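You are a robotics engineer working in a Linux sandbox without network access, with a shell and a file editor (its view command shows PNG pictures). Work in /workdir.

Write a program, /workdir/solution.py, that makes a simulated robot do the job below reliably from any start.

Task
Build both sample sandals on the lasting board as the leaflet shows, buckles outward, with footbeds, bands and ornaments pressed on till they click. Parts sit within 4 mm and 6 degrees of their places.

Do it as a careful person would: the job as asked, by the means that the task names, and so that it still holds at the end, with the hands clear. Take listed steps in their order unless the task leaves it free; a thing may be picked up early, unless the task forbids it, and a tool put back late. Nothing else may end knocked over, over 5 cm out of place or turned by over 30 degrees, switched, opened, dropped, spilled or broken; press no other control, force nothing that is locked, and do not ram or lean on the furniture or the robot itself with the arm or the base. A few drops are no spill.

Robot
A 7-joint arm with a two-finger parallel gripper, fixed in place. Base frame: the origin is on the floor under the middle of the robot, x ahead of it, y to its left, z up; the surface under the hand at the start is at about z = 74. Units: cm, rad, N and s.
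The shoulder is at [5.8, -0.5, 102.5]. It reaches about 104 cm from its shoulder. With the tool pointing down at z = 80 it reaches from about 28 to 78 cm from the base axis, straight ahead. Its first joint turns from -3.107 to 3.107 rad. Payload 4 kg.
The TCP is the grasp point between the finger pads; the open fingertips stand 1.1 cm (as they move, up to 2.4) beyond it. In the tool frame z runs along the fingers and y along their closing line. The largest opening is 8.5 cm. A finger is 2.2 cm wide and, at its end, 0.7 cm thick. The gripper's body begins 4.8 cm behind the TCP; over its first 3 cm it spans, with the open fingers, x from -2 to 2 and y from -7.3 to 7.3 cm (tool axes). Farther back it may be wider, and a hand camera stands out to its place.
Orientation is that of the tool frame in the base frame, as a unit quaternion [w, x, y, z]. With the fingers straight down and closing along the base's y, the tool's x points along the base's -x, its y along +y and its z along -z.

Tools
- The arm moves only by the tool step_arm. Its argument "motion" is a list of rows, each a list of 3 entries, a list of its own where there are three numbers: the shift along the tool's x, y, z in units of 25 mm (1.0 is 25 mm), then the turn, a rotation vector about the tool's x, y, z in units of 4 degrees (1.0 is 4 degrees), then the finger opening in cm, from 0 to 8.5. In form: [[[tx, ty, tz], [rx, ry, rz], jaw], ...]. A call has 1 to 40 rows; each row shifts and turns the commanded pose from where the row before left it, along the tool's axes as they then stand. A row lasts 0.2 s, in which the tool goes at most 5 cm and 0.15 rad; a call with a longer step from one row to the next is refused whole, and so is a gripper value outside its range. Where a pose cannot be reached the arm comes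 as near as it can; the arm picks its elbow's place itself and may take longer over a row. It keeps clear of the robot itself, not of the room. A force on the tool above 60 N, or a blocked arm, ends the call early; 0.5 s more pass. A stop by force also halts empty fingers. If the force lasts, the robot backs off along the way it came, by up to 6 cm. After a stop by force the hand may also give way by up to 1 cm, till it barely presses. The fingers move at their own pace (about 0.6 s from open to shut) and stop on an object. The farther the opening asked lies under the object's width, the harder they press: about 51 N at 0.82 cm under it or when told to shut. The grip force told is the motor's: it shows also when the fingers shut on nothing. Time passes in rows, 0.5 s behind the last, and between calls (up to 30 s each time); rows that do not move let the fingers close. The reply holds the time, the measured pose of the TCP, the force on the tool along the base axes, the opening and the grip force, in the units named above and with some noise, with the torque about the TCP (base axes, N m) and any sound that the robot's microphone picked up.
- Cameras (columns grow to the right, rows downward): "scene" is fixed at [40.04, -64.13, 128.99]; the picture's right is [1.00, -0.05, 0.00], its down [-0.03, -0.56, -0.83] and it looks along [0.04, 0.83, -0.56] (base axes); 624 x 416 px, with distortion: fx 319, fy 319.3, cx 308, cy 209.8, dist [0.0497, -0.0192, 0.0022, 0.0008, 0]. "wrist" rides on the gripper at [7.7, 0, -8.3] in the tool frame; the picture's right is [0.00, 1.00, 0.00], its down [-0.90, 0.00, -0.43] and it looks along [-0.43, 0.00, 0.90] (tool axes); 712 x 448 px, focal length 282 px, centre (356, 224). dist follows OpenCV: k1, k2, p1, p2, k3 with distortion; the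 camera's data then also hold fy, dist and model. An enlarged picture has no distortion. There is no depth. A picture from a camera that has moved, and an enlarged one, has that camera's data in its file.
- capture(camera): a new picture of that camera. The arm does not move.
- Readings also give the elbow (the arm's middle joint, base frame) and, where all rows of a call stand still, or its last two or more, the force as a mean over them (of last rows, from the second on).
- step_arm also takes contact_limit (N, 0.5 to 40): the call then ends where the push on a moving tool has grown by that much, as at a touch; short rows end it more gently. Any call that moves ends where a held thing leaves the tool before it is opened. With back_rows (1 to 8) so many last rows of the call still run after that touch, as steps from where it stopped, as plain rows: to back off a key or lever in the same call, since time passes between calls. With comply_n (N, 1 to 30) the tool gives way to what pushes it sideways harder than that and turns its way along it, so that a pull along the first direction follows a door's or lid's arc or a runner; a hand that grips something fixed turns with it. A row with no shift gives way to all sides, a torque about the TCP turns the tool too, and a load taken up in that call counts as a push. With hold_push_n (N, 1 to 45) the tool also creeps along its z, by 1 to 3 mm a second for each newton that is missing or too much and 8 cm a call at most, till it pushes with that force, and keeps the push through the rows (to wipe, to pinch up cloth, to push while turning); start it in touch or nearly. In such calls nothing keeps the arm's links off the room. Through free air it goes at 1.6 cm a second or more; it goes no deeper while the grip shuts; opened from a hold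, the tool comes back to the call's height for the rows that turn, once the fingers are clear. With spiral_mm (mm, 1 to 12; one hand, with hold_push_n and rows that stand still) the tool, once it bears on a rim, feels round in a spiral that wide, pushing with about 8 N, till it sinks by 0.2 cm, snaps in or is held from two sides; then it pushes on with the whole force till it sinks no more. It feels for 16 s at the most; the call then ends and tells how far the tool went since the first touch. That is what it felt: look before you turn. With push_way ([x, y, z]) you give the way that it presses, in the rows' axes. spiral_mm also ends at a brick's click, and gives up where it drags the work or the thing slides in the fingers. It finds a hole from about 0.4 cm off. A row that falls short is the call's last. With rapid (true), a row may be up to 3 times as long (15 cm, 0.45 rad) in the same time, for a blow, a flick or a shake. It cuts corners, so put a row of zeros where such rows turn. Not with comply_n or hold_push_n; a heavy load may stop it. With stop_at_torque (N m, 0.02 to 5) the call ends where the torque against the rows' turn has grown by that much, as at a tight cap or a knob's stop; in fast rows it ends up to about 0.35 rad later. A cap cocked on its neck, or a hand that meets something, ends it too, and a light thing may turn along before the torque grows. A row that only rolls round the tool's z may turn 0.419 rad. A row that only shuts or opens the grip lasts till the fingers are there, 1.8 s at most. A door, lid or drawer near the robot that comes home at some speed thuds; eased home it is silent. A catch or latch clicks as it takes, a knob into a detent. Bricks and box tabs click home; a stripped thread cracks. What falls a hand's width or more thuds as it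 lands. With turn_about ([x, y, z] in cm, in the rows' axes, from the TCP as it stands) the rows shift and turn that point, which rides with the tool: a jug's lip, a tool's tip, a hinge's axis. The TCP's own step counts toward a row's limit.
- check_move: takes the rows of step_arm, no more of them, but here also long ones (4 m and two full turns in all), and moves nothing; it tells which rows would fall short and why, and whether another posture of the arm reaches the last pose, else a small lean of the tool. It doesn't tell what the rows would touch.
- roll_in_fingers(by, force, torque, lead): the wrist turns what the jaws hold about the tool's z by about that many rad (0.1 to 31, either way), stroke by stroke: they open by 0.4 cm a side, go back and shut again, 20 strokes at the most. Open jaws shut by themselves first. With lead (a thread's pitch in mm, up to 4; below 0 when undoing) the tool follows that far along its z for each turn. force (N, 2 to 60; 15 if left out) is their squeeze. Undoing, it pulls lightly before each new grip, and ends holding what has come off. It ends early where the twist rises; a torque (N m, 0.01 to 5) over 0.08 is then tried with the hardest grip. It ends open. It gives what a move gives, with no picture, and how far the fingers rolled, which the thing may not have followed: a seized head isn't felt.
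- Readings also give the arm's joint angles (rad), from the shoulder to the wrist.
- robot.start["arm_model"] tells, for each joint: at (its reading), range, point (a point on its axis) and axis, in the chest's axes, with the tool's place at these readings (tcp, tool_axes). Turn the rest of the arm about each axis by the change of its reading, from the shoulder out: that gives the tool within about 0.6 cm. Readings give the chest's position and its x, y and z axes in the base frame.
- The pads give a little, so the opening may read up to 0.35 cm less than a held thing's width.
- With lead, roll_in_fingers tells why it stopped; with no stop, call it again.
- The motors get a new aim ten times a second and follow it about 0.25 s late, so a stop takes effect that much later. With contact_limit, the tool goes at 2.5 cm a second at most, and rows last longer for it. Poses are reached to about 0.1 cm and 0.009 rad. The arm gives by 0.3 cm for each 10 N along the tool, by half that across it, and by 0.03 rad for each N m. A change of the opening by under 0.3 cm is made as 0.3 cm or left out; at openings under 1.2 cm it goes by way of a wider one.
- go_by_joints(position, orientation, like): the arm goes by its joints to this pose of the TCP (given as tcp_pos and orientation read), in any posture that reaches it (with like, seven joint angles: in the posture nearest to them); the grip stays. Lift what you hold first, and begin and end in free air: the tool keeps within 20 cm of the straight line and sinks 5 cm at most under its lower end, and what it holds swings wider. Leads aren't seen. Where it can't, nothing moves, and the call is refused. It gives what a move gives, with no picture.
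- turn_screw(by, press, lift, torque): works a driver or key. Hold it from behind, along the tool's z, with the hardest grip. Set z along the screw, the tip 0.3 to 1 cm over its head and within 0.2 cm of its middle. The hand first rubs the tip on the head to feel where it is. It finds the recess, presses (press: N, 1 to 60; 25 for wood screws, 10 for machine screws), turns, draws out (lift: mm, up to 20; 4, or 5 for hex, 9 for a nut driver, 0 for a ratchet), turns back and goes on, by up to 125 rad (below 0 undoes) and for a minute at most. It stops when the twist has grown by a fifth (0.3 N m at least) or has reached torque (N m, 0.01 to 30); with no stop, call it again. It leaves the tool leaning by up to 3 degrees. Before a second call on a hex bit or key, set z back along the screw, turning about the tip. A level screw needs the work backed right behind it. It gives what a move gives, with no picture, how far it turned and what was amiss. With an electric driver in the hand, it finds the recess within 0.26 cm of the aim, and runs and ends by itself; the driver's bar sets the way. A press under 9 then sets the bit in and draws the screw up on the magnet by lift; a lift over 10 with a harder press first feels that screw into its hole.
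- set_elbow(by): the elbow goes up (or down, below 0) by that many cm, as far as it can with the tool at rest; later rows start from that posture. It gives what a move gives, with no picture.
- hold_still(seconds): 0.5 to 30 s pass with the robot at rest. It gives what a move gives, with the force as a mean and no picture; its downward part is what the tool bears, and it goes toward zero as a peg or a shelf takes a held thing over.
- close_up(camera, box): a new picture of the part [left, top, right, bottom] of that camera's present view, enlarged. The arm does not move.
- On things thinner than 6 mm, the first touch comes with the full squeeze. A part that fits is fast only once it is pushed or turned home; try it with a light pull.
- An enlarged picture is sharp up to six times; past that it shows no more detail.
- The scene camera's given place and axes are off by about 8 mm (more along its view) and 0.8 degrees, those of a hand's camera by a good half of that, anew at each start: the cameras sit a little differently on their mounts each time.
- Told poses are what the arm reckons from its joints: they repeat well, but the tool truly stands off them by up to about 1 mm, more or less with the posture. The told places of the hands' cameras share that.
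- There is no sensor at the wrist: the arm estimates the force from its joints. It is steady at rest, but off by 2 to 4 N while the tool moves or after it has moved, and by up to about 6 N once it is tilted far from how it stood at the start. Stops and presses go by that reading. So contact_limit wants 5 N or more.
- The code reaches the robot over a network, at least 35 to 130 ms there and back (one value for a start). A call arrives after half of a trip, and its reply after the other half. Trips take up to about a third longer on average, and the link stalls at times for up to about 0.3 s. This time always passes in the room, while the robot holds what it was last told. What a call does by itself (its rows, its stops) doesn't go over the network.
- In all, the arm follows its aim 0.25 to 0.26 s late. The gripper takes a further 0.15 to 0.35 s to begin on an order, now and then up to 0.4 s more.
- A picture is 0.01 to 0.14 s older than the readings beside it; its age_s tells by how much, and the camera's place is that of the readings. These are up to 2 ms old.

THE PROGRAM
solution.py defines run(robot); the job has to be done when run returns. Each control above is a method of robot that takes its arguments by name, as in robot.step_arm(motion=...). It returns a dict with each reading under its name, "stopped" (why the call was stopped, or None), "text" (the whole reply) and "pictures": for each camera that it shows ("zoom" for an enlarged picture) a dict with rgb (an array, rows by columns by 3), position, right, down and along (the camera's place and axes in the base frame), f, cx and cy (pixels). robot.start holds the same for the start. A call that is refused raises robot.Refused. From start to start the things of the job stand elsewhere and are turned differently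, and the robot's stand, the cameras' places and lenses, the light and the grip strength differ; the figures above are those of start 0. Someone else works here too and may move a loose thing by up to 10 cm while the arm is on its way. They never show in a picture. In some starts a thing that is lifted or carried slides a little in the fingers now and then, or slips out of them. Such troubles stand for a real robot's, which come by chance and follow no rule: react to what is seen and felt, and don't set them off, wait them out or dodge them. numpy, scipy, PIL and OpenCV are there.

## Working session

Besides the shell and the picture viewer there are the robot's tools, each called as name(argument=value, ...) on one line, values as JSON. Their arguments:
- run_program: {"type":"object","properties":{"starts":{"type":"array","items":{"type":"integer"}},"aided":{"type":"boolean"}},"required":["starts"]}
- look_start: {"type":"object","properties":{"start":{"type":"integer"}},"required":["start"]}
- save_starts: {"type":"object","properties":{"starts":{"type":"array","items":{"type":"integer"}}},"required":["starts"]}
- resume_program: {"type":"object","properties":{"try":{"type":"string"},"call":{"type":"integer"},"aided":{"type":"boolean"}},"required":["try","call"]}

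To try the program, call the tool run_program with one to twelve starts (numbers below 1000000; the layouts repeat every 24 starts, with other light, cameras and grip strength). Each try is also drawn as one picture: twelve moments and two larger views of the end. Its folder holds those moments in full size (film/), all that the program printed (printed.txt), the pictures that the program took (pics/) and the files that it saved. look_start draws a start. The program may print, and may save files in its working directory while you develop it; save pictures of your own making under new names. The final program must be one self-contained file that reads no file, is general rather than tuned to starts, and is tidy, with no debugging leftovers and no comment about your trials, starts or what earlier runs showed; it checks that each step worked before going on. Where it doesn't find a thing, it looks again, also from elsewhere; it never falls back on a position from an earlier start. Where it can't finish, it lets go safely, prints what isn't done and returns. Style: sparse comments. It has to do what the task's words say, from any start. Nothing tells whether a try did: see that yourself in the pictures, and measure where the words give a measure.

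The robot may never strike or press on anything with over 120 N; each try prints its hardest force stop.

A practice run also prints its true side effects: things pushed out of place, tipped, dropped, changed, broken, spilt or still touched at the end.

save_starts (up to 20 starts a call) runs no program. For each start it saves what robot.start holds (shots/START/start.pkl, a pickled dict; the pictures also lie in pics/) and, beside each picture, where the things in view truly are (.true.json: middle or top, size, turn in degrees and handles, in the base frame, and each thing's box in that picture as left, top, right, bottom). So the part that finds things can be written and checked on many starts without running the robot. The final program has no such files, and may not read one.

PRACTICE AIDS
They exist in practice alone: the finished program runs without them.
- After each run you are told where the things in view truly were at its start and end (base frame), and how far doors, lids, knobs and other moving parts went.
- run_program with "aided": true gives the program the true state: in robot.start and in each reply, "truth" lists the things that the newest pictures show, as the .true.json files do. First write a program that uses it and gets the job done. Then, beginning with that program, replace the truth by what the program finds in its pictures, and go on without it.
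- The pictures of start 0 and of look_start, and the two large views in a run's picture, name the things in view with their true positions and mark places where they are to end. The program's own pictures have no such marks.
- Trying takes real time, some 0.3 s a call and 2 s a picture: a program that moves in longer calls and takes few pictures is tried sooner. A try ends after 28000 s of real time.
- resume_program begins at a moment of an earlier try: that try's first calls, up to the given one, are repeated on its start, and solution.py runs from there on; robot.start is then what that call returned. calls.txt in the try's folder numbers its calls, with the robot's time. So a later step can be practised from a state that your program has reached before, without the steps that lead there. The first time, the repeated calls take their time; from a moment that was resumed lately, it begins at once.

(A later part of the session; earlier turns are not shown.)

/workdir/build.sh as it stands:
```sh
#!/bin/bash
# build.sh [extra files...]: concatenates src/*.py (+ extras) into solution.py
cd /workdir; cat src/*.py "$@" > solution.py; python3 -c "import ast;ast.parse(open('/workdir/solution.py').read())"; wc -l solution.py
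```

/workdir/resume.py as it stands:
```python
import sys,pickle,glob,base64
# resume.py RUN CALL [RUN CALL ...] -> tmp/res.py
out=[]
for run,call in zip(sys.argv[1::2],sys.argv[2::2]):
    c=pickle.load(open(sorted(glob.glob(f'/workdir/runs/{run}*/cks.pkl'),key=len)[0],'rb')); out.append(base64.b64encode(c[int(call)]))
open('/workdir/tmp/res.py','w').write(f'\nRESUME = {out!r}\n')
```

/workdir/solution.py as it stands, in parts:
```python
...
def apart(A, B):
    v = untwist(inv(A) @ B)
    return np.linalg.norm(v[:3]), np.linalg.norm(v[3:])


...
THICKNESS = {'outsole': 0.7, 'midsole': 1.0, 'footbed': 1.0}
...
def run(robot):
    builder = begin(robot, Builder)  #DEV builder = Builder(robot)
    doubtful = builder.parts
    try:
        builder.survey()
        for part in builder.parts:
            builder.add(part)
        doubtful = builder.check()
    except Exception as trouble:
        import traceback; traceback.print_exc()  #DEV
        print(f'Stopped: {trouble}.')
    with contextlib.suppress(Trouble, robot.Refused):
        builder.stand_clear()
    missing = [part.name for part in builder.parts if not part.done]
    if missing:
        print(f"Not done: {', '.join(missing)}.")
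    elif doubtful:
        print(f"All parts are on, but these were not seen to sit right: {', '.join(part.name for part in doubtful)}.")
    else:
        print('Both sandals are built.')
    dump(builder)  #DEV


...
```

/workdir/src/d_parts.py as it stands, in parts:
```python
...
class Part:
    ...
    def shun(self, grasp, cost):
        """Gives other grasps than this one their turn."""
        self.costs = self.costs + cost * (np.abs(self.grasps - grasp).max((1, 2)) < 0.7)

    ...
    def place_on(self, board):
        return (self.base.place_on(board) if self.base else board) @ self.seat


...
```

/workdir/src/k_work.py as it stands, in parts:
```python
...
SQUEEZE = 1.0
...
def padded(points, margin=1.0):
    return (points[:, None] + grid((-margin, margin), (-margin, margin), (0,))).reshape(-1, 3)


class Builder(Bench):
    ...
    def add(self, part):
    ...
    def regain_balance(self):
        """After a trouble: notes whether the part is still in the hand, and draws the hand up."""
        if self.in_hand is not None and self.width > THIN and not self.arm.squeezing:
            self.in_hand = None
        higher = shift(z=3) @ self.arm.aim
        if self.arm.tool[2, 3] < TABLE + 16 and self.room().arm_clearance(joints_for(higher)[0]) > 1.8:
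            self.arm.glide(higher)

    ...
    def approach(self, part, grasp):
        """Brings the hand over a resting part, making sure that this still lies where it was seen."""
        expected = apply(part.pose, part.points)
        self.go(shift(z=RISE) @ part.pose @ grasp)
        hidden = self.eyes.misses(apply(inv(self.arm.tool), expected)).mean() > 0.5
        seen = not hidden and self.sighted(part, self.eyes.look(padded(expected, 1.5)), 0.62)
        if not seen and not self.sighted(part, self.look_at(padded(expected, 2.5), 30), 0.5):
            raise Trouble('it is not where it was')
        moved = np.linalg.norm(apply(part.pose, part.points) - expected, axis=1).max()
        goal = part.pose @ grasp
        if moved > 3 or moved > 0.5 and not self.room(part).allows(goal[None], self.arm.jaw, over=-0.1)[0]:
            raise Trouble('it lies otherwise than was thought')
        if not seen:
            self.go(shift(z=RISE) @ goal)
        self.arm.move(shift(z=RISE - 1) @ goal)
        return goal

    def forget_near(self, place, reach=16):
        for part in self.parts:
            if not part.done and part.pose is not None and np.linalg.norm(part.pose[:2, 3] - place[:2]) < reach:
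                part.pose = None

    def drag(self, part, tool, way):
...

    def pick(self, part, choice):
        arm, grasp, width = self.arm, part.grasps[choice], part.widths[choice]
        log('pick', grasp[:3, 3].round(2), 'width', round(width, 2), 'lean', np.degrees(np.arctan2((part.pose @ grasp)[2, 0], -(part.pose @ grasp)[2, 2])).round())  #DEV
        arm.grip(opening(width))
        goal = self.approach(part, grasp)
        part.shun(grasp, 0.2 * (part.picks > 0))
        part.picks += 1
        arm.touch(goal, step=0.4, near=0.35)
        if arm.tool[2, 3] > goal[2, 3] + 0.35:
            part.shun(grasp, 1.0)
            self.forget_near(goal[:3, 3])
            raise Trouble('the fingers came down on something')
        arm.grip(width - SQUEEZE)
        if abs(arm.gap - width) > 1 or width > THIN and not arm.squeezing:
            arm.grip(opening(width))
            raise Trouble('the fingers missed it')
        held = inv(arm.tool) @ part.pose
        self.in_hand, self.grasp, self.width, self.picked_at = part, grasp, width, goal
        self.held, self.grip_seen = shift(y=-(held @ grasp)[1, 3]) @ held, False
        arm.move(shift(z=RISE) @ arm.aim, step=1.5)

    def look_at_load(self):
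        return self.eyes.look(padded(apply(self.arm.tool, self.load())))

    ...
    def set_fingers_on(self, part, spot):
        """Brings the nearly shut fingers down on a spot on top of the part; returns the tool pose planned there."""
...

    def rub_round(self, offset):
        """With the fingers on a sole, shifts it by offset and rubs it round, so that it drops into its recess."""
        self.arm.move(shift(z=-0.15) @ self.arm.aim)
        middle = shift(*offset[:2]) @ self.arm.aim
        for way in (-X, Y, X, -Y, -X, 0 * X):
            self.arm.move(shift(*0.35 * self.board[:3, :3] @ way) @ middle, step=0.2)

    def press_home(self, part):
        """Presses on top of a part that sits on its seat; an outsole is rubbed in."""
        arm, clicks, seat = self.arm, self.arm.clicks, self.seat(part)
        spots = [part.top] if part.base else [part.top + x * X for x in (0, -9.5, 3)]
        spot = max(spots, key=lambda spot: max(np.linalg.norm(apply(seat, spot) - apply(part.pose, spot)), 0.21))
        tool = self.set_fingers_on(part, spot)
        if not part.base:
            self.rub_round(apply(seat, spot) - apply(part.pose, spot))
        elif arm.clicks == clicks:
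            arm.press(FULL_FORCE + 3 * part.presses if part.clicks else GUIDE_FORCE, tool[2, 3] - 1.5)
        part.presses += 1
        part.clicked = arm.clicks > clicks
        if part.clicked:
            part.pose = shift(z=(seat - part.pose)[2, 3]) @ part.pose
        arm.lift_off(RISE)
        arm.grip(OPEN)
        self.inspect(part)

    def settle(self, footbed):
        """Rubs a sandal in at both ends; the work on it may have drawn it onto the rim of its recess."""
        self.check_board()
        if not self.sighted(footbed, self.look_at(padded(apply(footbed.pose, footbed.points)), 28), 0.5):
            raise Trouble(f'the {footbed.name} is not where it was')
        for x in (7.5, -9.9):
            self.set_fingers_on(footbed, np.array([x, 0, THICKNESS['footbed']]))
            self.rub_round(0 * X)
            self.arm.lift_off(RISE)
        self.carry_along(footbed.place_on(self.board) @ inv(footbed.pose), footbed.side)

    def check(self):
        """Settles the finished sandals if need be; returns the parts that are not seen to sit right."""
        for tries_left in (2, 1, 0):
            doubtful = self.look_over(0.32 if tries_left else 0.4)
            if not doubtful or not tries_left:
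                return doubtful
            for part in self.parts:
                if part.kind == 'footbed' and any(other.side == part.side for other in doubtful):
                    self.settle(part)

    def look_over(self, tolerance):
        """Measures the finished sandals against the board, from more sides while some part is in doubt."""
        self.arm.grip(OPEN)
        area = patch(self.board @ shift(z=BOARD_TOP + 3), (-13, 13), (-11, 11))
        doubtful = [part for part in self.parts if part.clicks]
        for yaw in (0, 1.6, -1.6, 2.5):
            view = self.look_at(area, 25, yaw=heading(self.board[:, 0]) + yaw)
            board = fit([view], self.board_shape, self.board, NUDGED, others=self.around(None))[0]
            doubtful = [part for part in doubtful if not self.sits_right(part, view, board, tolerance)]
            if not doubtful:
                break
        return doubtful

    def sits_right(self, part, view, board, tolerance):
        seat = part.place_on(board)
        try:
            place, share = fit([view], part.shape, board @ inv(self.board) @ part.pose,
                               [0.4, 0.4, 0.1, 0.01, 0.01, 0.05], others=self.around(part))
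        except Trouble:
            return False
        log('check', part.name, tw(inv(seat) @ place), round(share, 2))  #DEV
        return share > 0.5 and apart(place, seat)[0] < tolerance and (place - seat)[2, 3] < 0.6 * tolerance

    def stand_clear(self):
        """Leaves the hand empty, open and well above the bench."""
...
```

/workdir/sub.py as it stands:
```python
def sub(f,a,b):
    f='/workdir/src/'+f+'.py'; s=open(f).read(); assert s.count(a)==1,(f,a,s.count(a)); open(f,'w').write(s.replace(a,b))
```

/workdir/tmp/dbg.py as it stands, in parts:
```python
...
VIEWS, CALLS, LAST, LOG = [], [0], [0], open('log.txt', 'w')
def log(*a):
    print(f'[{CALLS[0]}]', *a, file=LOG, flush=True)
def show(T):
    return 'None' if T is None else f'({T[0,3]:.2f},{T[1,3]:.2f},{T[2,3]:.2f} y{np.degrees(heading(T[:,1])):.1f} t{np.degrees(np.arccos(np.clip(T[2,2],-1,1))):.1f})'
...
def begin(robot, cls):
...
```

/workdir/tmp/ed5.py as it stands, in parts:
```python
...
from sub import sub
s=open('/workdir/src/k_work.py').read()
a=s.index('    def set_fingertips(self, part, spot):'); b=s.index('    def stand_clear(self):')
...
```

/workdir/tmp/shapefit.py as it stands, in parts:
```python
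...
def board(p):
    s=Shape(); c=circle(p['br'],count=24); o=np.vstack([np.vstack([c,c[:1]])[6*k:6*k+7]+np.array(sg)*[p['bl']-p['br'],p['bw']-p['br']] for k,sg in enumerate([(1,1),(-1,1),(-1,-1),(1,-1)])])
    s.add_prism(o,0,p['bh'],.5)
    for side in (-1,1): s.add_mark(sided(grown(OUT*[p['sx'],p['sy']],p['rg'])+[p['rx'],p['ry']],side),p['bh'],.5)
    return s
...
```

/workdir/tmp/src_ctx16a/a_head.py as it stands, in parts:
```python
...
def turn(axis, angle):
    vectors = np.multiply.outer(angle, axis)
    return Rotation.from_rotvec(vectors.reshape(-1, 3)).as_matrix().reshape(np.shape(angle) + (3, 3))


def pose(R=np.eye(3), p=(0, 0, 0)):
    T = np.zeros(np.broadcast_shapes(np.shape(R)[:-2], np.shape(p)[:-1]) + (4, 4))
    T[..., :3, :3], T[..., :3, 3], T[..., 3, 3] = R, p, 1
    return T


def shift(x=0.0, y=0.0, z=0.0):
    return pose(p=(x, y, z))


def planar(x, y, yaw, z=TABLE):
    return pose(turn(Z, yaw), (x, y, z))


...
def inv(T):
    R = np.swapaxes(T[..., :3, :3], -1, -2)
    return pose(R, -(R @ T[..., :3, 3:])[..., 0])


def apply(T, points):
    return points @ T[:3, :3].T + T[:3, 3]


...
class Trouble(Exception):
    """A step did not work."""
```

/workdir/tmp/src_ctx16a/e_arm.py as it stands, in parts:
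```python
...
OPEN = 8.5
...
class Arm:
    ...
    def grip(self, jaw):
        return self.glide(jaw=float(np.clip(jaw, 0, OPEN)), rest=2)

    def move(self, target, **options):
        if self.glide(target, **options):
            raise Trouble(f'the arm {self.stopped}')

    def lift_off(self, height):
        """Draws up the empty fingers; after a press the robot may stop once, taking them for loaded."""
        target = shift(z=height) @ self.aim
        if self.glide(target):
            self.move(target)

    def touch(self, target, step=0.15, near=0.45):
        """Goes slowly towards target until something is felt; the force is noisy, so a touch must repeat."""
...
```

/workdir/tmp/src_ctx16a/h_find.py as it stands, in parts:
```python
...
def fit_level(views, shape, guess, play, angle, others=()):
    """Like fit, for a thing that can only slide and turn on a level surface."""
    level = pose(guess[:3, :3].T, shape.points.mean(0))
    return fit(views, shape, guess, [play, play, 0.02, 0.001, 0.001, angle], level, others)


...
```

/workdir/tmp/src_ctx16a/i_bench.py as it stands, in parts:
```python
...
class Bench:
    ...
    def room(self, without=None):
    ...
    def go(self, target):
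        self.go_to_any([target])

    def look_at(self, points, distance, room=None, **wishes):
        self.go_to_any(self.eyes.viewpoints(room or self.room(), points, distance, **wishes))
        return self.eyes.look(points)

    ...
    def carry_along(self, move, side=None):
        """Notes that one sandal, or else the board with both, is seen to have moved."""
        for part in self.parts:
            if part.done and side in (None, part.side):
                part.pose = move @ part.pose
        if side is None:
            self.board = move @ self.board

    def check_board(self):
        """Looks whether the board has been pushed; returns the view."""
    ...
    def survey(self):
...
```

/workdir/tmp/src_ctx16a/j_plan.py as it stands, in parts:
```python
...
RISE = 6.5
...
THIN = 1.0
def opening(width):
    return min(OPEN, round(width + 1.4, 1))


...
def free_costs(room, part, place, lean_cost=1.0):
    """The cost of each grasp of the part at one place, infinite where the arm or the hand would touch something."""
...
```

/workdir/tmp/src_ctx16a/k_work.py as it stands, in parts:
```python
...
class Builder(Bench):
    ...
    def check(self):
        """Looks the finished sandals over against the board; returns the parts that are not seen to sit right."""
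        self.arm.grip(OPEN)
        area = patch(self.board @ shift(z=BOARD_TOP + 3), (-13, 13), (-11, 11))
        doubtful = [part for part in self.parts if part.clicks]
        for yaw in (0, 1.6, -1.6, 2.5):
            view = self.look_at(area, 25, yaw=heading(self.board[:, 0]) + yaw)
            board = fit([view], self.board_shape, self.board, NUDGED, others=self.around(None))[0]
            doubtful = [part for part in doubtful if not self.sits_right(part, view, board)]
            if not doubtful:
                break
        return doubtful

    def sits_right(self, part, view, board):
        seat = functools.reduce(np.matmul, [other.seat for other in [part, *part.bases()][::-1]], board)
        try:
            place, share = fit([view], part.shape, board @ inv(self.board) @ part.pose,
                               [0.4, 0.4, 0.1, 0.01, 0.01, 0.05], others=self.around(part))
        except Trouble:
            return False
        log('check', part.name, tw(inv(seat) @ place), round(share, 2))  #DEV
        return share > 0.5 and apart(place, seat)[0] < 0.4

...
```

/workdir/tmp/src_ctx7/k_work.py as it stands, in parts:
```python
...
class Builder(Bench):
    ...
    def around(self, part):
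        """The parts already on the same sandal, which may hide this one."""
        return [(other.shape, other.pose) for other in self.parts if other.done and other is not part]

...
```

```bash
cd /workdir && cat > tmp/ed.py <<'E'
import sys,re; sys.path.insert(0,'/workdir')
from sub import sub
s=open('/workdir/src/k_work.py').read()
old=s[s.index('    def settle(self, footbed):'):s.index('    def check(self):')]
sub('k_work', old, '''    def settle(self, footbed):
        """Holds a sandal at each end in turn and rubs it into its recess; a snap may have drawn it onto the rim."""
        arm = self.arm
        self.check_board()
        place = footbed.place_on(self.board)
        for end in (1, -1):
            costs = free_costs(self.room(footbed), footbed, footbed.pose)
            costs[end * footbed.grasps[:, 0, 3] < 3] = np.inf
            if np.isfinite(costs).any():
                choice = costs.argmin()
                tool = self.take_hold(footbed, choice)
                log('settle', end, footbed.grasps[choice][:3, 3].round(2), (place @ footbed.grasps[choice] - tool)[:3, 3].round(2))  #DEV
                self.rub_round((place @ footbed.grasps[choice] - tool)[:3, 3], 0.4)
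                arm.grip(opening(footbed.widths[choice]))
                arm.lift_off(RISE)
                for part in self.parts:
                    if part.side == footbed.side:
                        part.pose = place @ inv(footbed.pose_when_built) @ part.pose

''')
s=open('/workdir/src/k_work.py').read()
sub('k_work', '''                for part in self.parts:
                    if part.side == footbed.side:
                        part.pose = place @ inv(footbed.pose_when_built) @ part.pose
''', '''                self.carry_along(place @ inv(footbed.pose), footbed.side)
''')
sub('k_work', '''    def rub_round(self, offset):
        """With the fingers on a sole, shifts it by offset and rubs it round, so that it drops into its recess."""
        self.arm.move(shift(z=-0.15) @ self.arm.aim)
        middle = shift(*offset[:2]) @ self.arm.aim
''', '''    def rub_round(self, offset, push):
        """Bears down on a sole, shifts it by offset and rubs it round, so that it drops into its recess."""
        self.arm.move(shift(z=-push) @ self.arm.aim)
        middle = shift(*offset[:2]) @ self.arm.aim
''')
sub('k_work', "self.rub_round(apply(seat, spot) - apply(part.pose, spot))", "self.rub_round(apply(seat, spot) - apply(part.pose, spot), 0.15)")
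sub('k_work', '''    def pick(self, part, choice):
        arm, grasp, width''', '''    def take_hold(self, part, choice):
        """Closes the fingers on a resting part; returns the tool pose planned for that."""
        arm, grasp, width''')
sub('k_work', '''            raise Trouble('the fingers missed it')
        held = inv(arm.tool) @ part.pose
        self.in_hand, self.grasp, self.width, self.picked_at = part, grasp, width, goal
''', '''            raise Trouble('the fingers missed it')
        return goal

    def pick(self, part, choice):
        arm, grasp, goal = self.arm, part.grasps[choice], self.take_hold(part, choice)
        held = inv(arm.tool) @ part.pose
        self.in_hand, self.grasp, self.width, self.picked_at = part, grasp, part.widths[choice], goal
''')
E
python3 tmp/ed.py && grep -n "def settle" -A22 src/k_work.py && grep CHECKPOINT runs/077_start631/log.txt | tail -2 && grep CHECKPOINT runs/079_start643/log.txt | tail -2
```

```text
440:    def settle(self, footbed):
441-        """Holds a sandal at each end in turn and rubs it into its recess; a snap may have drawn it onto the rim."""
442-        arm = self.arm
443-        self.check_board()
444-        place = footbed.place_on(self.board)
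445-        for end in (1, -1):
446-            costs = free_costs(self.room(footbed), footbed, footbed.pose)
447-            costs[end * footbed.grasps[:, 0, 3] < 3] = np.inf
448-            if np.isfinite(costs).any():
449-                choice = costs.argmin()
450-                tool = self.take_hold(footbed, choice)
451-                log('settle', end, footbed.grasps[choice][:3, 3].round(2), (place @ footbed.grasps[choice] - tool)[:3, 3].round(2))  #DEV
452-                self.rub_round((place @ footbed.grasps[choice] - tool)[:3, 3], 0.4)
453-                arm.grip(opening(footbed.widths[choice]))
454-                arm.lift_off(RISE)
455-                self.carry_along(place @ inv(footbed.pose), footbed.side)
456-
457-    def check(self):
458-        """Settles the finished sandals if need be; returns the parts that are not seen to sit right."""
459-        for tries_left in (2, 1, 0):
460-            doubtful = self.look_over(0.32 if tries_left else 0.4)
461-            if not doubtful or not tries_left:
462-                return doubtful
[462] CHECKPOINT left flower
[484] CHECKPOINT right flower
[565] CHECKPOINT right flower
[588] CHECKPOINT right flower
```

```bash
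cd /workdir && cat > tmp/ed.py <<'E'
import sys,re; sys.path.insert(0,'/workdir')
from sub import sub
sub('k_work', '''                self.carry_along(place @ inv(footbed.pose), footbed.side)
''', '''                for part in self.parts:
                    part.pose = part.place_on(self.board) if part.side == footbed.side else part.pose
''')
E
python3 tmp/ed.py && cat > tmp/lodge.py <<'E'

def heights(b, f):
    out = []
    for x in (6.0, -9.9):
        b.set_fingers_on(f, np.array([x, 0, 1.0])); b.arm.move(shift(z=-0.1) @ b.arm.aim); out.append(round(float(b.arm.tool[2, 3]), 2)); b.arm.lift_off(RISE)
    return out
def run(robot):
    b = begin(robot, Builder); rng = np.random.default_rng(SEED)
    feet = [p for p in b.parts if p.kind == 'footbed']
    print('as built', [heights(b, f) for f in feet], [p.name for p in b.check()], [heights(b, f) for f in feet])
    for trial in range(TRIALS):
        f = feet[trial % 2]
        try:
            costs = free_costs(b.room(f), f, f.pose); costs[f.grasps[:, 0, 3] > -3] += 5
            c = costs.argmin(); tool = b.take_hold(f, c); arm = b.arm
            d = np.r_[rng.uniform(-0.55, 0.55), rng.uniform(-0.4, 0.4), rng.uniform(-0.025, 0.025)]
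            d = d / max(min(np.abs(d / [0.4, 0.3, 0.02]).max(), 1), 0.1)
            move = f.pose @ planar(*d, 0) @ inv(f.pose)
            arm.move(shift(z=0.9) @ arm.aim, step=0.3); arm.move(move @ arm.aim, step=0.2, rest=1)
            arm.touch(shift(z=-0.7) @ arm.aim); arm.grip(opening(f.widths[c])); arm.lift_off(RISE)
            before = heights(b, f)
            if trial % 4 < 2: b.carry_along(shift(z=0.25) @ move, f.side)
            log('TRIAL', trial); n = CALLS[0]
            left = b.check()
            print(trial, f.name, d.round(3), 'before', before, 'calls', CALLS[0] - n, 'after', heights(b, f), [p.name for p in left])
        except Trouble as t:
            print(trial, 'trouble', t); b.arm.grip(OPEN); b.regain_balance()
    b.stand_clear()
E
python3 resume.py 079_start643 588 && echo "SEED, TRIALS = 1, 8" > tmp/par.py && ./build.sh tmp/dbg.py tmp/res.py tmp/par.py tmp/lodge.py
```

```text
2542 solution.py
```

resume_program(try="079_start643", call=588)

```text
start 643: the program ran to its end; ended at 4446 s after 1695 calls; force stops 0; side effects: none; picture: runs/080_start643/film.png
truly, at the start (base frame, cm): left outsole middle [64.9, 5.7, 75.1], turned 97.0 degrees; left midsole middle [63.9, 51.6, 74.5], turned 90.0 degrees; right outsole middle [65.3, 40.4, 75.1], turned 83.0 degrees; right midsole middle [62.5, -5.5, 74.5], turned 89.0 degrees; left footbed middle [64.0, -15.0, 74.5], turned 89.0 degrees; toe band middle [47.8, 3.5, 76.0], turned 102.0 degrees; flower ornament middle [45.6, 30.5, 74.5], turned -170.0 degrees; buckle band middle [43.8, 54.4, 75.0], turned 103.0 degrees; instep band middle [50.1, -24.9, 75.1], turned 144.0 degrees; concho ornament middle [45.2, 13.6, 74.5], turned 31.0 degrees; right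 footbed middle [60.1, 68.2, 74.5], turned 35.0 degrees; toe band middle [47.2, 39.6, 75.0], turned -109.0 degrees; flower ornament middle [35.6, -3.6, 74.5], turned 32.0 degrees; buckle band middle [48.8, -6.0, 75.0], turned 93.0 degrees; instep band middle [35.4, 65.4, 75.1], turned -132.0 degrees; concho ornament middle [31.4, 51.6, 74.5], turned 60.0 degrees
truly, at the end (base frame, cm): left outsole middle [62.0, 17.9, 76.7], turned 90.0 degrees; left midsole middle [62.0, 17.9, 76.9], turned 90.0 degrees; right outsole middle [62.2, 28.1, 77.1], turned 92.0 degrees; right midsole middle [62.1, 28.1, 77.3], turned 92.0 degrees; left footbed middle [62.0, 17.9, 78.0], turned 90.0 degrees; toe band middle [55.4, 18.1, 79.8], turned 90.0 degrees; flower ornament middle [52.1, 18.6, 79.0], turned -153.0 degrees; buckle band middle [59.2, 17.8, 80.1], turned 90.0 degrees; instep band middle [63.2, 17.7, 80.8], turned 90.0 degrees; concho ornament middle [65.5, 2.9, 75.2], turned 94.0 degrees; right footbed middle [62.2, 28.1, 78.4], turned 92.0 degrees; toe band middle [51.4, 37.7, 75.0], turned -156.0 degrees; flower ornament middle [55.7, 27.9, 79.4], turned 1.0 degrees; buckle band middle [59.4, 28.1, 80.5], turned 92.0 degrees; instep band middle [63.3, 28.3, 81.2], turned 91.0 degrees; concho ornament middle [62.8, 32.7, 77.2], turned -10.0 degrees
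as built [[81.05, 82.02], [81.46, 81.26]] ['right toe band', 'left concho', 'right concho', 'left flower', 'right flower'] [[81.03, 82.03], [81.03, 81.05]]
0 left footbed [ 0.013  0.36  -0.018] before [81.31, 82.39] calls 166 after [81.19, 82.4] ['right toe band', 'left flower', 'right flower']
1 right footbed [ 0.494 -0.151 -0.004] before [81.44, 81.23] calls 170 after [81.03, 81.06] ['right toe band', 'right concho', 'left flower', 'right flower']
2 left footbed [ 0.4   -0.081  0.003] before [81.03, 82.03] calls 123 after [81.02, 81.99] ['right toe band', 'right concho', 'left flower', 'right flower']
3 right footbed [-0.52   0.203  0.002] before [81.41, 81.46] calls 155 after [81.04, 81.07] ['right toe band', 'left concho', 'right concho', 'left flower', 'right flower']
4 left footbed [-0.244  0.3   -0.013] before [81.38, 82.5] calls 163 after [81.23, 82.4] ['right toe band', 'left concho', 'right concho', 'left flower', 'right flower']
5 right footbed [-0.052 -0.3   -0.005] before [81.3, 81.44] calls 142 after [81.03, 81.06] ['right toe band', 'right concho', 'left flower', 'right flower']
6 left footbed [-0.4   -0.233  0.015] before [81.18, 82.45] calls 158 after [81.05, 82.02] ['right toe band', 'left concho', 'right concho', 'left flower', 'right flower']
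7 trouble it lies otherwise than was thought
```

```bash
cd /workdir && grep -n "TRIAL\|settle\|sight\|board\|check . *footbed\|check left footbed\|check right footbed" runs/080_start643/log.txt | cut -d: -f2- | cut -c1-120 | awk '/TRIAL 0/{f=1} /TRIAL 1/{f=0} /TRIAL 7/{f=1} f' | head -70
```

```text
[837] TRIAL 0
[840] check left footbed [0.01 0.08 0.25 | 0.0 0.0 -1.4] 0.76
[840] check right footbed [-0.02 0.07 0.02 | 0.1 0.0 0.3] 0.85
[842] check left footbed [0.08 0.12 0.26 | 0.0 0.0 -1.3] 0.79
[844] check left footbed [0.09 0.11 0.25 | -0.0 0.0 -1.0] 0.7
[846] check left footbed [0.09 0.13 0.26 | 0.0 -0.0 -1.3] 0.76
[848] board [0.14 -0.09 0.00 | 0.0 -0.0 -0.0] 0.98
[851] sight (62.12,18.19,77.61 y89.2 t0.0) (62.14,18.06,77.61 y88.5 t0.0) 0.68
[854] settle 1 [ 4.6  -0.13  2.2 ] [-0.14  0.02 -0.25]
[866] sight (61.99,17.95,77.36 y90.2 t0.0) (62.21,18.10,77.36 y88.6 t0.0) 0.48
[866] sight (61.99,17.95,77.36 y90.2 t0.0) (62.36,18.05,77.36 y89.5 t0.0) 0.51
[868] sight (61.99,17.95,77.36 y90.2 t0.0) (62.09,18.05,77.36 y89.1 t0.0) 0.71
[872] settle -1 [-5.4  -0.02  1.71] [-0.1 -0.2 -0. ]
[883] board [0.09 -0.10 0.00 | -0.0 -0.0 0.0] 1.0
[886] sight (61.96,28.35,77.35 y90.2 t0.0) (62.33,28.29,77.35 y90.4 t0.0) 0.81
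[889] settle 1 [4.59 0.14 2.32] [-0.36  0.04 -0.  ]
[902] sight (61.96,28.35,77.35 y90.2 t0.0) (61.71,28.35,77.35 y90.4 t0.0) 0.85
[905] settle -1 [-5.4   0.02  1.71] [ 0.25  0.02 -0.  ]
[917] check left footbed [-0.11 -0.03 0.01 | -0.0 -0.0 -0.8] 0.77
[917] check right footbed [0.04 0.17 0.02 | 0.1 0.0 -0.1] 0.87
[925] board [0.12 -0.05 0.00 | 0.0 -0.0 0.1] 0.99
[928] sight (61.99,17.95,77.36 y90.2 t0.0) (62.22,17.93,77.36 y88.8 t0.0) 0.59
[928] sight (61.99,17.95,77.36 y90.2 t0.0) (62.11,17.79,77.36 y90.4 t0.0) 0.58
[930] sight (61.99,17.95,77.36 y90.2 t0.0) (62.06,17.96,77.36 y89.2 t0.0) 0.73
[934] settle 1 [ 7.4  -0.01  2.19] [-0.06  0.12 -0.  ]
[947] sight (61.99,17.95,77.36 y90.2 t0.0) (61.83,17.92,77.36 y90.0 t0.0) 0.45
[947] sight (61.99,17.95,77.36 y90.2 t0.0) (61.81,17.68,77.36 y88.0 t0.0) 0.47
[949] sight (61.99,17.95,77.36 y90.2 t0.0) (62.04,17.94,77.36 y89.5 t0.0) 0.72
[953] settle -1 [-5.35 -0.01  1.83] [-0.05 -0.06 -0.  ]
[964] board [0.12 -0.07 0.00 | 0.0 -0.0 -0.0] 0.98
[967] sight (61.96,28.35,77.35 y90.2 t0.0) (62.00,28.45,77.35 y89.7 t0.0) 0.8
[970] settle 1 [4.6  0.13 2.2 ] [-0.04 -0.07 -0.  ]
[982] sight (61.96,28.35,77.35 y90.2 t0.0) (61.94,28.36,77.35 y90.3 t0.0) 0.77
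[985] settle -1 [-5.35  0.01  1.83] [ 0.02  0.   -0.  ]
[997] check left footbed [-0.07 0.02 0.01 | -0.0 -0.0 -0.6] 0.78
[997] check right footbed [-0.12 0.10 0.02 | 0.1 0.0 0.4] 0.85
[1022] sight (61.96,28.35,77.35 y90.2 t0.0) (61.71,28.43,77.35 y90.6 t0.0) 0.71
[2215] TRIAL 7
[2218] check left footbed [-0.05 0.08 0.00 | -0.0 0.0 -0.1] 0.93
[2218] check right footbed [-0.03 0.07 0.02 | 0.1 -0.0 1.9] 0.6
[2226] board [0.15 -0.07 0.00 | 0.0 0.0 0.0] 0.98
[2229] sight (61.99,17.95,77.36 y90.2 t0.0) (61.96,18.06,77.36 y89.9 t0.0) 0.79
[2232] settle 1 [ 4.6  -0.13  2.2 ] [ 0.04 -0.09 -0.  ]
[2244] sight (61.99,17.95,77.36 y90.2 t0.0) (62.00,18.02,77.36 y90.4 t0.0) 0.59
[2244] sight (61.99,17.95,77.36 y90.2 t0.0) (62.00,18.06,77.36 y90.6 t0.0) 0.62
[2247] settle -1 [-5.35 -0.01  1.83] [-0.   -0.07 -0.  ]
[2258] board [0.14 -0.05 0.00 | 0.0 0.0 0.0] 0.97
[2261] sight (62.13,28.35,77.35 y90.3 t0.0) (61.98,28.24,77.35 y92.4 t0.0) 0.59
[2261] sight (62.13,28.35,77.35 y90.3 t0.0) (61.98,28.24,77.35 y92.4 t0.0) 0.59
[2263] sight (62.13,28.35,77.35 y90.3 t0.0) (61.68,28.28,77.35 y92.1 t0.0) 0.75
[2267] settle 1 [7.39 0.02 2.31] [ 0.28 -0.18 -0.  ]
[2279] sight (61.96,28.35,77.35 y90.2 t0.0) (61.83,28.11,77.35 y92.5 t0.0) 0.46
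[2279] sight (61.96,28.35,77.35 y90.2 t0.0) (61.66,28.10,77.35 y92.4 t0.0) 0.45
[2281] sight (61.96,28.35,77.35 y90.2 t0.0) (62.30,28.14,77.35 y92.2 t0.0) 0.65
```

```bash
cd /workdir && cat > tmp/ed.py <<'E'
import sys,re; sys.path.insert(0,'/workdir')
from sub import sub
def between(a,b):
    s=open('/workdir/src/k_work.py').read(); return s[s.index(a):s.index(b)]
sub('k_work', between('    def settle(self, footbed):','    def check(self):'), '''    def settle(self, footbed):
        """Holds a sandal at each end in turn and rubs it into its recess; a snap may have drawn it onto the rim."""
        arm = self.arm
        self.check_board()
        view = self.look_at(padded(apply(footbed.pose, footbed.points)), 28)
        place, share = fit_level([view], footbed.shape, footbed.pose, 0.6, 0.05, self.around(footbed))
        log('settle', show(footbed.pose), show(place), round(share, 2))  #DEV
        if share < 0.45:
            raise Trouble(f'the {footbed.name} is not where it was')
        self.carry_along(place @ inv(footbed.pose), footbed.side)
        for end in (-1, 1):
            costs = free_costs(self.room(footbed), footbed, footbed.pose)
            costs[end * footbed.grasps[:, 0, 3] < 3] = np.inf
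            if np.isinf(costs).all():
                continue
            choice, back = costs.argmin(), footbed.place_on(self.board) @ inv(footbed.pose)
            tool = footbed.pose @ footbed.grasps[choice]
            log('settle', end, footbed.grasps[choice][:3, 3].round(2), (back @ tool - tool)[:3, 3].round(2))  #DEV
            arm.grip(opening(footbed.widths[choice]))
            self.go(shift(z=RISE) @ tool)
            self.take_hold(footbed, choice, tool)
            arm.move(shift(z=(tool - back @ tool)[2, 3]) @ back @ arm.aim, step=0.2, rest=1)
            self.rub_round(0 * X, 0.4, 0.025 * end)
            arm.grip(opening(footbed.widths[choice]))
            arm.lift_off(RISE)
            self.carry_along(back, footbed.side)

''')
sub('k_work', between('    def rub_round(','    def press_home('), '''    def rub_round(self, offset, push, swing=0.0):
        """Bears down on a sole, shifts it by offset and rubs it round, so that it drops into its recess."""
        self.arm.move(shift(z=-push) @ self.arm.aim)
        axes, middle = self.arm.aim[:3, :3], self.arm.aim[:3, 3] + offset * [1, 1, 0]
        for way in (-X, Y, X, -Y, -X, 0 * X):
            self.arm.move(pose(turn(Z, swing * way[1]) @ axes, middle + 0.35 * self.board[:3, :3] @ way), step=0.2)

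''')
sub('k_work', between('    def take_hold(','    def look_at_load('), '''    def take_hold(self, part, choice, goal):
        """Lowers the open fingers to the tool pose goal and closes them on the part."""
        arm, width = self.arm, part.widths[choice]
        arm.touch(goal, step=0.4, near=0.35)
        if arm.tool[2, 3] > goal[2, 3] + 0.35:
            part.shun(part.grasps[choice], 1.0)
            self.forget_near(goal[:3, 3])
            raise Trouble('the fingers came down on something')
        arm.grip(width - SQUEEZE)
        if abs(arm.gap - width) > 1 or width > THIN and not arm.squeezing:
            arm.grip(opening(width))
            raise Trouble('the fingers missed it')

    def pick(self, part, choice):
        arm, grasp, width = self.arm, part.grasps[choice], part.widths[choice]
        log('pick', grasp[:3, 3].round(2), 'width', round(width, 2), 'lean', np.degrees(np.arctan2((part.pose @ grasp)[2, 0], -(part.pose @ grasp)[2, 2])).round())  #DEV
        arm.grip(opening(width))
        goal = self.approach(part, grasp)
        part.shun(grasp, 0.2 * (part.picks > 0))
        part.picks += 1
        self.take_hold(part, choice, goal)
        held = inv(arm.tool) @ part.pose
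        self.in_hand, self.grasp, self.width, self.picked_at = part, grasp, width, goal
        self.held, self.grip_seen = shift(y=-(held @ grasp)[1, 3]) @ held, False
        arm.move(shift(z=RISE) @ arm.aim, step=1.5)

''')
sub('k_work', between('    def check(self):','    def look_over('), '''    def check(self):
        """Settles the finished sandals if need be; returns the parts that are not seen to sit right."""
        for tries_left in (3, 2, 1, 0):
            doubtful = self.look_over(0.32 if tries_left > 1 else 0.4)
            if not doubtful or not tries_left:
                return doubtful
            for part in self.parts:
                if part.kind == 'footbed' and any(other.side == part.side for other in doubtful):
                    try:
                        self.settle(part)
                    except Trouble as trouble:
                        print(f'{part.name}: {trouble}')
                        self.arm.grip(opening(self.arm.gap))
                        self.regain_balance()

''')
sub('k_work', "raise Trouble(f'the {footbed.name} is not where it was')", "raise Trouble('it is not where it was')")
E
python3 tmp/ed.py && cat > tmp/lodge.py <<'E'

def heights(b, f):
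    out = []
    for x in (5.0, -9.9):
        b.set_fingers_on(f, np.array([x, 0, 1.0])); b.arm.move(shift(z=-0.1) @ b.arm.aim); out.append(round(float(b.arm.tool[2, 3]), 2)); b.arm.lift_off(RISE)
    return out
def run(robot):
    b = begin(robot, Builder)
    b.survey()
    for part in b.parts: b.add(part)
    rng = np.random.default_rng(CALLS[0])
    feet = [p for p in b.parts if p.kind == 'footbed']
    print('as built', [p.name for p in b.check()], [heights(b, f) for f in feet])
    for trial in range(TRIALS):
        f = feet[trial % 2]
        try:
            arm = b.arm; kept = [p.pose for p in b.parts]
            costs = free_costs(b.room(f), f, f.pose); costs[f.grasps[:, 0, 3] > -3] += 5
            c = costs.argmin(); tool = f.pose @ f.grasps[c]
            arm.grip(opening(f.widths[c])); b.go(shift(z=RISE) @ tool); b.take_hold(f, c, tool)
            d = np.r_[rng.uniform(-0.55, 0.55), rng.uniform(-0.4, 0.4), rng.uniform(-0.025, 0.025)]
            d = d / max(min(np.abs(d / [0.45, 0.35, 0.025]).max(), 1), 0.1)
            move = f.pose @ planar(*d, 0) @ inv(f.pose)
            arm.move(shift(z=0.9) @ arm.aim, step=0.3); arm.move(move @ arm.aim, step=0.2, rest=1)
            arm.touch(shift(z=-0.7) @ arm.aim); arm.grip(opening(f.widths[c])); arm.lift_off(RISE)
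            before = heights(b, f)
            if trial % 4 < 2: b.carry_along(shift(z=0.25) @ move, f.side)
            log('TRIAL', trial); n = CALLS[0]
            left = b.check()
            print(trial, f.name, d.round(3), 'before', before, 'calls', CALLS[0] - n, 'after', heights(b, f), [p.name for p in left])
        except Trouble as t:
            print(trial, 'trouble', t); b.arm.grip(OPEN); b.regain_balance()
    b.stand_clear()
E
echo "TRIALS = 4" > tmp/par.py && ./build.sh tmp/dbg.py tmp/par.py tmp/lodge.py
```

```text
2559 solution.py
```

run_program(starts=[650,651,653,655])

```text
start 650: the program ran to its end; ended at 1796 s after 2420 calls; force stops 0; side effects: none; picture: runs/081_start650/film.png
truly, at the start (base frame, cm): left outsole middle [64.9, 4.9, 75.1], turned 85.0 degrees; left midsole middle [59.8, 53.3, 74.5], turned 82.0 degrees; right outsole middle [65.6, 40.5, 75.1], turned 90.0 degrees; right midsole middle [63.4, -7.0, 74.5], turned 88.0 degrees; left footbed middle [76.8, -23.1, 74.5], turned -119.0 degrees; toe band middle [45.2, 6.0, 76.0], turned 87.0 degrees; flower ornament middle [46.5, 23.7, 74.5], turned 94.0 degrees; buckle band middle [37.9, 61.7, 75.0], turned 141.0 degrees; instep band middle [50.9, -19.8, 75.1], turned -137.0 degrees; concho ornament middle [50.2, 6.6, 74.5], turned 87.0 degrees; right footbed middle [56.1, 67.1, 74.5], turned -105.0 degrees; toe band middle [42.3, 50.5, 75.0], turned -12.0 degrees; flower ornament middle [36.6, -3.9, 74.5], turned -28.0 degrees; buckle band middle [47.7, -9.2, 75.0], turned -74.0 degrees; instep band middle [28.7, 56.1, 75.1], turned 83.0 degrees; concho ornament middle [48.0, 39.7, 74.5], turned 18.0 degrees
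truly, at the end (base frame, cm): left outsole middle [61.9, 17.7, 76.7], turned 90.0 degrees; left midsole middle [62.0, 17.7, 76.9], turned 90.0 degrees; right outsole middle [62.4, 27.9, 77.0], turned 88.0 degrees; right midsole middle [62.4, 28.0, 77.2], turned 88.0 degrees; left footbed middle [61.9, 17.7, 78.0], turned 90.0 degrees; toe band middle [55.3, 17.9, 79.8], turned 90.0 degrees; flower ornament middle [55.3, 17.9, 81.8], turned 90.0 degrees; buckle band middle [59.2, 17.6, 80.1], turned 90.0 degrees; instep band middle [63.1, 17.6, 80.8], turned 90.0 degrees; concho ornament middle [63.1, 17.6, 83.8], turned 108.0 degrees; right footbed middle [62.4, 28.0, 78.3], turned 88.0 degrees; toe band middle [55.7, 28.1, 80.0], turned 88.0 degrees; flower ornament middle [55.7, 28.2, 82.0], turned -1.0 degrees; buckle band middle [59.6, 28.3, 80.3], turned 88.0 degrees; instep band middle [63.5, 28.3, 81.1], turned 89.0 degrees; concho ornament middle [63.5, 28.4, 84.1], turned 20.0 degrees
left midsole: the fingers missed it
left buckle band: the arm stopped in row 5: the held thing left the tool; the commanded pose is now the measured one
left buckle band: the arm stopped in row 5: the held thing left the tool; the commanded pose is now the measured one
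as built [] [[80.9, 80.97], [80.92, 80.97]]
0 left footbed [0.3   0.35  0.009] before [81.38, 81.17] calls 121 after [80.92, 80.97] []
1 right footbed [-0.45   0.106 -0.01 ] before [81.14, 81.4] calls 121 after [80.93, 80.97] []
2 left footbed [0.546 0.03  0.002] before [81.27, 81.0] calls 122 after [80.93, 80.96] []
3 right footbed [ 0.393 -0.36  -0.021] before [81.34, 81.17] calls 14 after [81.32, 81.18] []

start 651: the program ran to its end; ended at 1575 s after 855 calls; force stops 0; side effects: none; picture: runs/081_start651/film.png
truly, at the start (base frame, cm): left outsole middle [9.2, -60.5, 75.1], turned 2.0 degrees; left midsole middle [59.2, -60.8, 74.5], turned -16.0 degrees; right outsole middle [44.8, -59.2, 75.1], turned -1.0 degrees; right midsole middle [-0.5, -57.5, 74.5], turned -2.0 degrees; left footbed middle [-12.6, -67.2, 74.5], turned 16.0 degrees; toe band middle [12.3, -44.7, 76.0], turned -24.0 degrees; flower ornament middle [54.5, -32.8, 74.5], turned 2.0 degrees; buckle band middle [56.6, -42.5, 75.0], turned -51.0 degrees; instep band middle [-17.2, -43.3, 75.1], turned -145.0 degrees; concho ornament middle [18.8, -39.7, 74.5], turned 167.0 degrees; right footbed middle [74.2, -56.0, 74.5], turned 179.0 degrees; toe band middle [67.5, -37.4, 75.0], turned -104.0 degrees; flower ornament middle [2.0, -40.5, 74.5], turned 119.0 degrees; buckle band middle [-4.7, -41.4, 75.0], turned 1.0 degrees; instep band middle [76.3, -34.7, 75.1], turned -83.0 degrees; concho ornament middle [48.6, -39.5, 74.5], turned -33.0 degrees
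truly, at the end (base frame, cm): left outsole middle [22.8, -57.1, 76.7], turned 0.0 degrees; left midsole middle [22.8, -57.1, 76.9], turned 1.0 degrees; right outsole middle [33.5, -57.2, 77.0], turned -1.0 degrees; right midsole middle [33.5, -57.2, 77.3], turned -1.0 degrees; left footbed middle [22.8, -57.1, 78.0], turned 1.0 degrees; toe band middle [22.9, -50.5, 79.8], turned 1.0 degrees; flower ornament middle [22.9, -50.5, 81.8], turned 46.0 degrees; buckle band middle [22.6, -54.3, 80.1], turned 1.0 degrees; instep band middle [22.7, -58.3, 80.8], turned 0.0 degrees; concho ornament middle [22.7, -58.3, 83.8], turned 123.0 degrees; right footbed middle [33.4, -57.2, 78.3], turned -1.0 degrees; toe band middle [33.1, -50.5, 80.1], turned -1.0 degrees; flower ornament middle [32.9, -50.5, 82.1], turned 180.0 degrees; buckle band middle [33.4, -54.4, 80.4], turned -1.0 degrees; instep band middle [33.3, -58.3, 81.2], turned -1.0 degrees; concho ornament middle [33.0, -58.3, 84.1], turned -71.0 degrees
right buckle band: the arm stopped on its way: the held thing left the tool; the commanded pose is now the measured one
right buckle band: it has slid in the fingers
as built [] [[80.92, 80.97], [80.92, 80.96]]
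0 left footbed [ 0.54  -0.057 -0.021] before [81.19, 81.25] calls 44 after [80.92, 80.99] []
1 right footbed [ 0.45   0.169 -0.019] before [81.19, 81.29] calls 46 after [80.93, 80.96] []
2 left footbed [0.117 0.066 0.025] before [80.93, 80.98] calls 3 after [80.93, 80.98] []
3 right footbed [ 0.118  0.35  -0.014] before [81.36, 81.37] calls 4 after [81.38, 81.36] []

start 653: the program ran to its end; ended at 1578 s after 860 calls; force stops 0; side effects: none; picture: runs/081_start653/film.png
truly, at the start (base frame, cm): left outsole middle [64.8, -4.5, 75.1], turned 82.0 degrees; left midsole middle [63.5, 41.5, 74.5], turned 90.0 degrees; right outsole middle [66.0, 31.8, 75.1], turned 89.0 degrees; right midsole middle [62.9, -16.1, 74.5], turned -90.0 degrees; left footbed middle [65.7, -30.1, 74.5], turned 95.0 degrees; toe band middle [46.3, -13.3, 75.0], turned 104.0 degrees; flower ornament middle [48.1, -1.9, 74.5], turned 136.0 degrees; buckle band middle [54.7, 53.4, 75.0], turned -21.0 degrees; instep band middle [47.5, -30.4, 75.1], turned -108.0 degrees; concho ornament middle [48.0, -20.5, 74.5], turned -28.0 degrees; right footbed middle [71.2, 56.0, 74.5], turned -120.0 degrees; toe band middle [46.6, 39.7, 75.0], turned -118.0 degrees; flower ornament middle [45.2, 7.1, 74.5], turned -138.0 degrees; buckle band middle [34.8, -14.2, 75.0], turned -153.0 degrees; instep band middle [28.0, 51.2, 75.1], turned -64.0 degrees; concho ornament middle [45.7, 30.6, 74.5], turned -9.0 degrees
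truly, at the end (base frame, cm): left outsole middle [62.2, 7.8, 76.9], turned 90.0 degrees; left midsole middle [62.1, 7.7, 77.1], turned 90.0 degrees; right outsole middle [61.7, 18.2, 76.9], turned 89.0 degrees; right midsole middle [61.7, 18.3, 77.1], turned 89.0 degrees; left footbed middle [62.1, 7.8, 78.2], turned 90.0 degrees; toe band middle [55.5, 8.0, 79.9], turned -90.0 degrees; flower ornament middle [55.4, 8.0, 81.9], turned 135.0 degrees; buckle band middle [59.3, 7.6, 80.2], turned 90.0 degrees; instep band middle [63.3, 7.6, 81.0], turned 90.0 degrees; concho ornament middle [63.2, 7.6, 84.0], turned -22.0 degrees; right footbed middle [61.7, 18.2, 78.2], turned 89.0 degrees; toe band middle [55.2, 18.0, 80.2], turned 90.0 degrees; flower ornament middle [55.2, 18.0, 82.1], turned -135.0 degrees; buckle band middle [59.0, 18.4, 80.3], turned 90.0 degrees; instep band middle [63.0, 18.3, 81.0], turned 90.0 degrees; concho ornament middle [63.0, 18.3, 84.0], turned -50.0 degrees
as built [] [[80.86, 80.91], [80.85, 80.91]]
0 left footbed [ 0.042 -0.064 -0.025] before [81.25, 81.15] calls 44 after [80.85, 80.92] []
1 right footbed [ 0.129 -0.293  0.025] before [81.09, 81.15] calls 44 after [80.85, 80.91] []
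2 left footbed [ 0.474  0.267 -0.006] before [81.25, 81.16] calls 44 after [81.15, 80.9] []
3 right footbed [-0.45  -0.269 -0.023] before [80.98, 81.33] calls 9 after [80.95, 81.31] []

start 655: the program ran to its end; ended at 1611 s after 890 calls; force stops 0; side effects: none; picture: runs/081_start655/film.png
truly, at the start (base frame, cm): left outsole middle [73.4, 1.5, 75.1], turned 92.0 degrees; left midsole middle [66.6, 48.7, 74.5], turned 91.0 degrees; right outsole middle [68.0, 35.5, 75.1], turned 88.0 degrees; right midsole middle [72.0, -9.5, 74.5], turned 84.0 degrees; left footbed middle [62.4, -19.8, 74.5], turned 88.0 degrees; toe band middle [52.4, 0.5, 76.0], turned 98.0 degrees; flower ornament middle [49.7, 22.3, 74.5], turned 73.0 degrees; buckle band middle [49.9, 46.2, 75.0], turned -82.0 degrees; instep band middle [55.5, -32.7, 75.1], turned 143.0 degrees; concho ornament middle [49.8, 16.6, 74.5], turned 160.0 degrees; right footbed middle [67.8, 58.2, 74.5], turned 90.0 degrees; toe band middle [53.0, 35.2, 75.0], turned 63.0 degrees; flower ornament middle [53.7, -10.1, 74.5], turned 123.0 degrees; buckle band middle [72.2, -30.3, 75.0], turned 79.0 degrees; instep band middle [63.9, 70.3, 75.1], turned 95.0 degrees; concho ornament middle [49.8, 27.0, 74.5], turned 90.0 degrees
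truly, at the end (base frame, cm): left outsole middle [66.9, 12.7, 76.7], turned 89.0 degrees; left midsole middle [67.0, 12.7, 76.9], turned 89.0 degrees; right outsole middle [67.0, 23.2, 76.7], turned 90.0 degrees; right midsole middle [67.0, 23.2, 76.9], turned 90.0 degrees; left footbed middle [66.9, 12.7, 78.0], turned 90.0 degrees; toe band middle [60.3, 13.0, 79.8], turned 90.0 degrees; flower ornament middle [60.3, 13.0, 81.8], turned 45.0 degrees; buckle band middle [64.2, 12.6, 80.1], turned 89.0 degrees; instep band middle [68.1, 12.6, 80.8], turned 89.0 degrees; concho ornament middle [68.1, 12.6, 83.8], turned 119.0 degrees; right footbed middle [67.0, 23.2, 78.0], turned 90.0 degrees; toe band middle [60.3, 22.9, 79.8], turned 90.0 degrees; flower ornament middle [60.3, 22.9, 81.8], turned -135.0 degrees; buckle band middle [64.2, 23.3, 80.1], turned 90.0 degrees; instep band middle [68.1, 23.3, 80.8], turned 90.0 degrees; concho ornament middle [68.1, 23.3, 83.8], turned 119.0 degrees
right instep band: it lies otherwise than was thought
as built [] [[80.84, 80.91], [80.83, 80.92]]
0 left footbed [-0.541  0.392 -0.008] before [81.02, 81.37] calls 44 after [80.83, 80.92] []
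1 right footbed [ 0.169  0.256 -0.025] before [81.07, 81.29] calls 44 after [80.83, 80.91] []
2 left footbed [-0.283  0.318 -0.025] before [81.09, 81.38] calls 45 after [80.85, 80.93] []
3 right footbed [-0.217  0.162 -0.025] before [81.02, 81.38] calls 45 after [80.83, 80.92] []
```

```bash
cd /workdir && cat > tmp/ed.py <<'E'
import sys,re; sys.path.insert(0,'/workdir')
from sub import sub
def between(a,b):
    s=open('/workdir/src/k_work.py').read(); return s[s.index(a):s.index(b)]
sub('k_work', between('    def check(self):','    def look_over('), '''    def rides_high(self, footbed):
        """Feels at both ends whether a sandal lies on the rim of its recess."""
        rises = []
        for x in (5.0, -9.9):
            spot = np.array([x, 0, THICKNESS['footbed']])
            tool = self.set_fingers_on(footbed, spot)
            reckoned = apply(footbed.pose, spot) - apply(footbed.place_on(self.board), spot)
            rises.append((self.arm.tool - tool)[2, 3] + reckoned[2])
            self.arm.lift_off(RISE)
        log('rises', footbed.name, np.round(rises, 2))  #DEV
        return max(rises) > 0.2

    def check(self):
        """Settles the finished sandals if need be; returns the parts that do not seem to sit right."""
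        footbeds = [part for part in self.parts if part.kind == 'footbed']
        for tries_left in (3, 2, 1, 0):
            doubtful = self.look_over()
            for footbed in footbeds:
                try:
                    if all(part.side != footbed.side for part in doubtful) and self.rides_high(footbed):
                        doubtful.append(footbed)
                    if tries_left and any(part.side == footbed.side for part in doubtful):
                        self.settle(footbed)
                except Trouble as trouble:
                    print(f'{footbed.name}: {trouble}')
                    self.arm.grip(opening(self.arm.gap))
                    self.regain_balance()
            if not doubtful:
                break
        return doubtful

''')
sub('k_work', "def look_over(self, tolerance):", "def look_over(self):")
sub('k_work', "self.sits_right(part, view, board, tolerance)", "self.sits_right(part, view, board)")
sub('k_work', "def sits_right(self, part, view, board, tolerance):", "def sits_right(self, part, view, board):")
sub('k_work', "apart(place, seat)[0] < tolerance and (place - seat)[2, 3] < 0.6 * tolerance", "apart(place, seat)[0] < 0.4")
sub('z_run', "these were not seen to sit right", "these do not seem to sit right")
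E
python3 tmp/ed.py && sed -i 's/if trial % 4 < 2: b.carry_along/if trial == 0: b.carry_along/' tmp/lodge.py && ./build.sh tmp/dbg.py tmp/par.py tmp/lodge.py
```

```text
2575 solution.py
```

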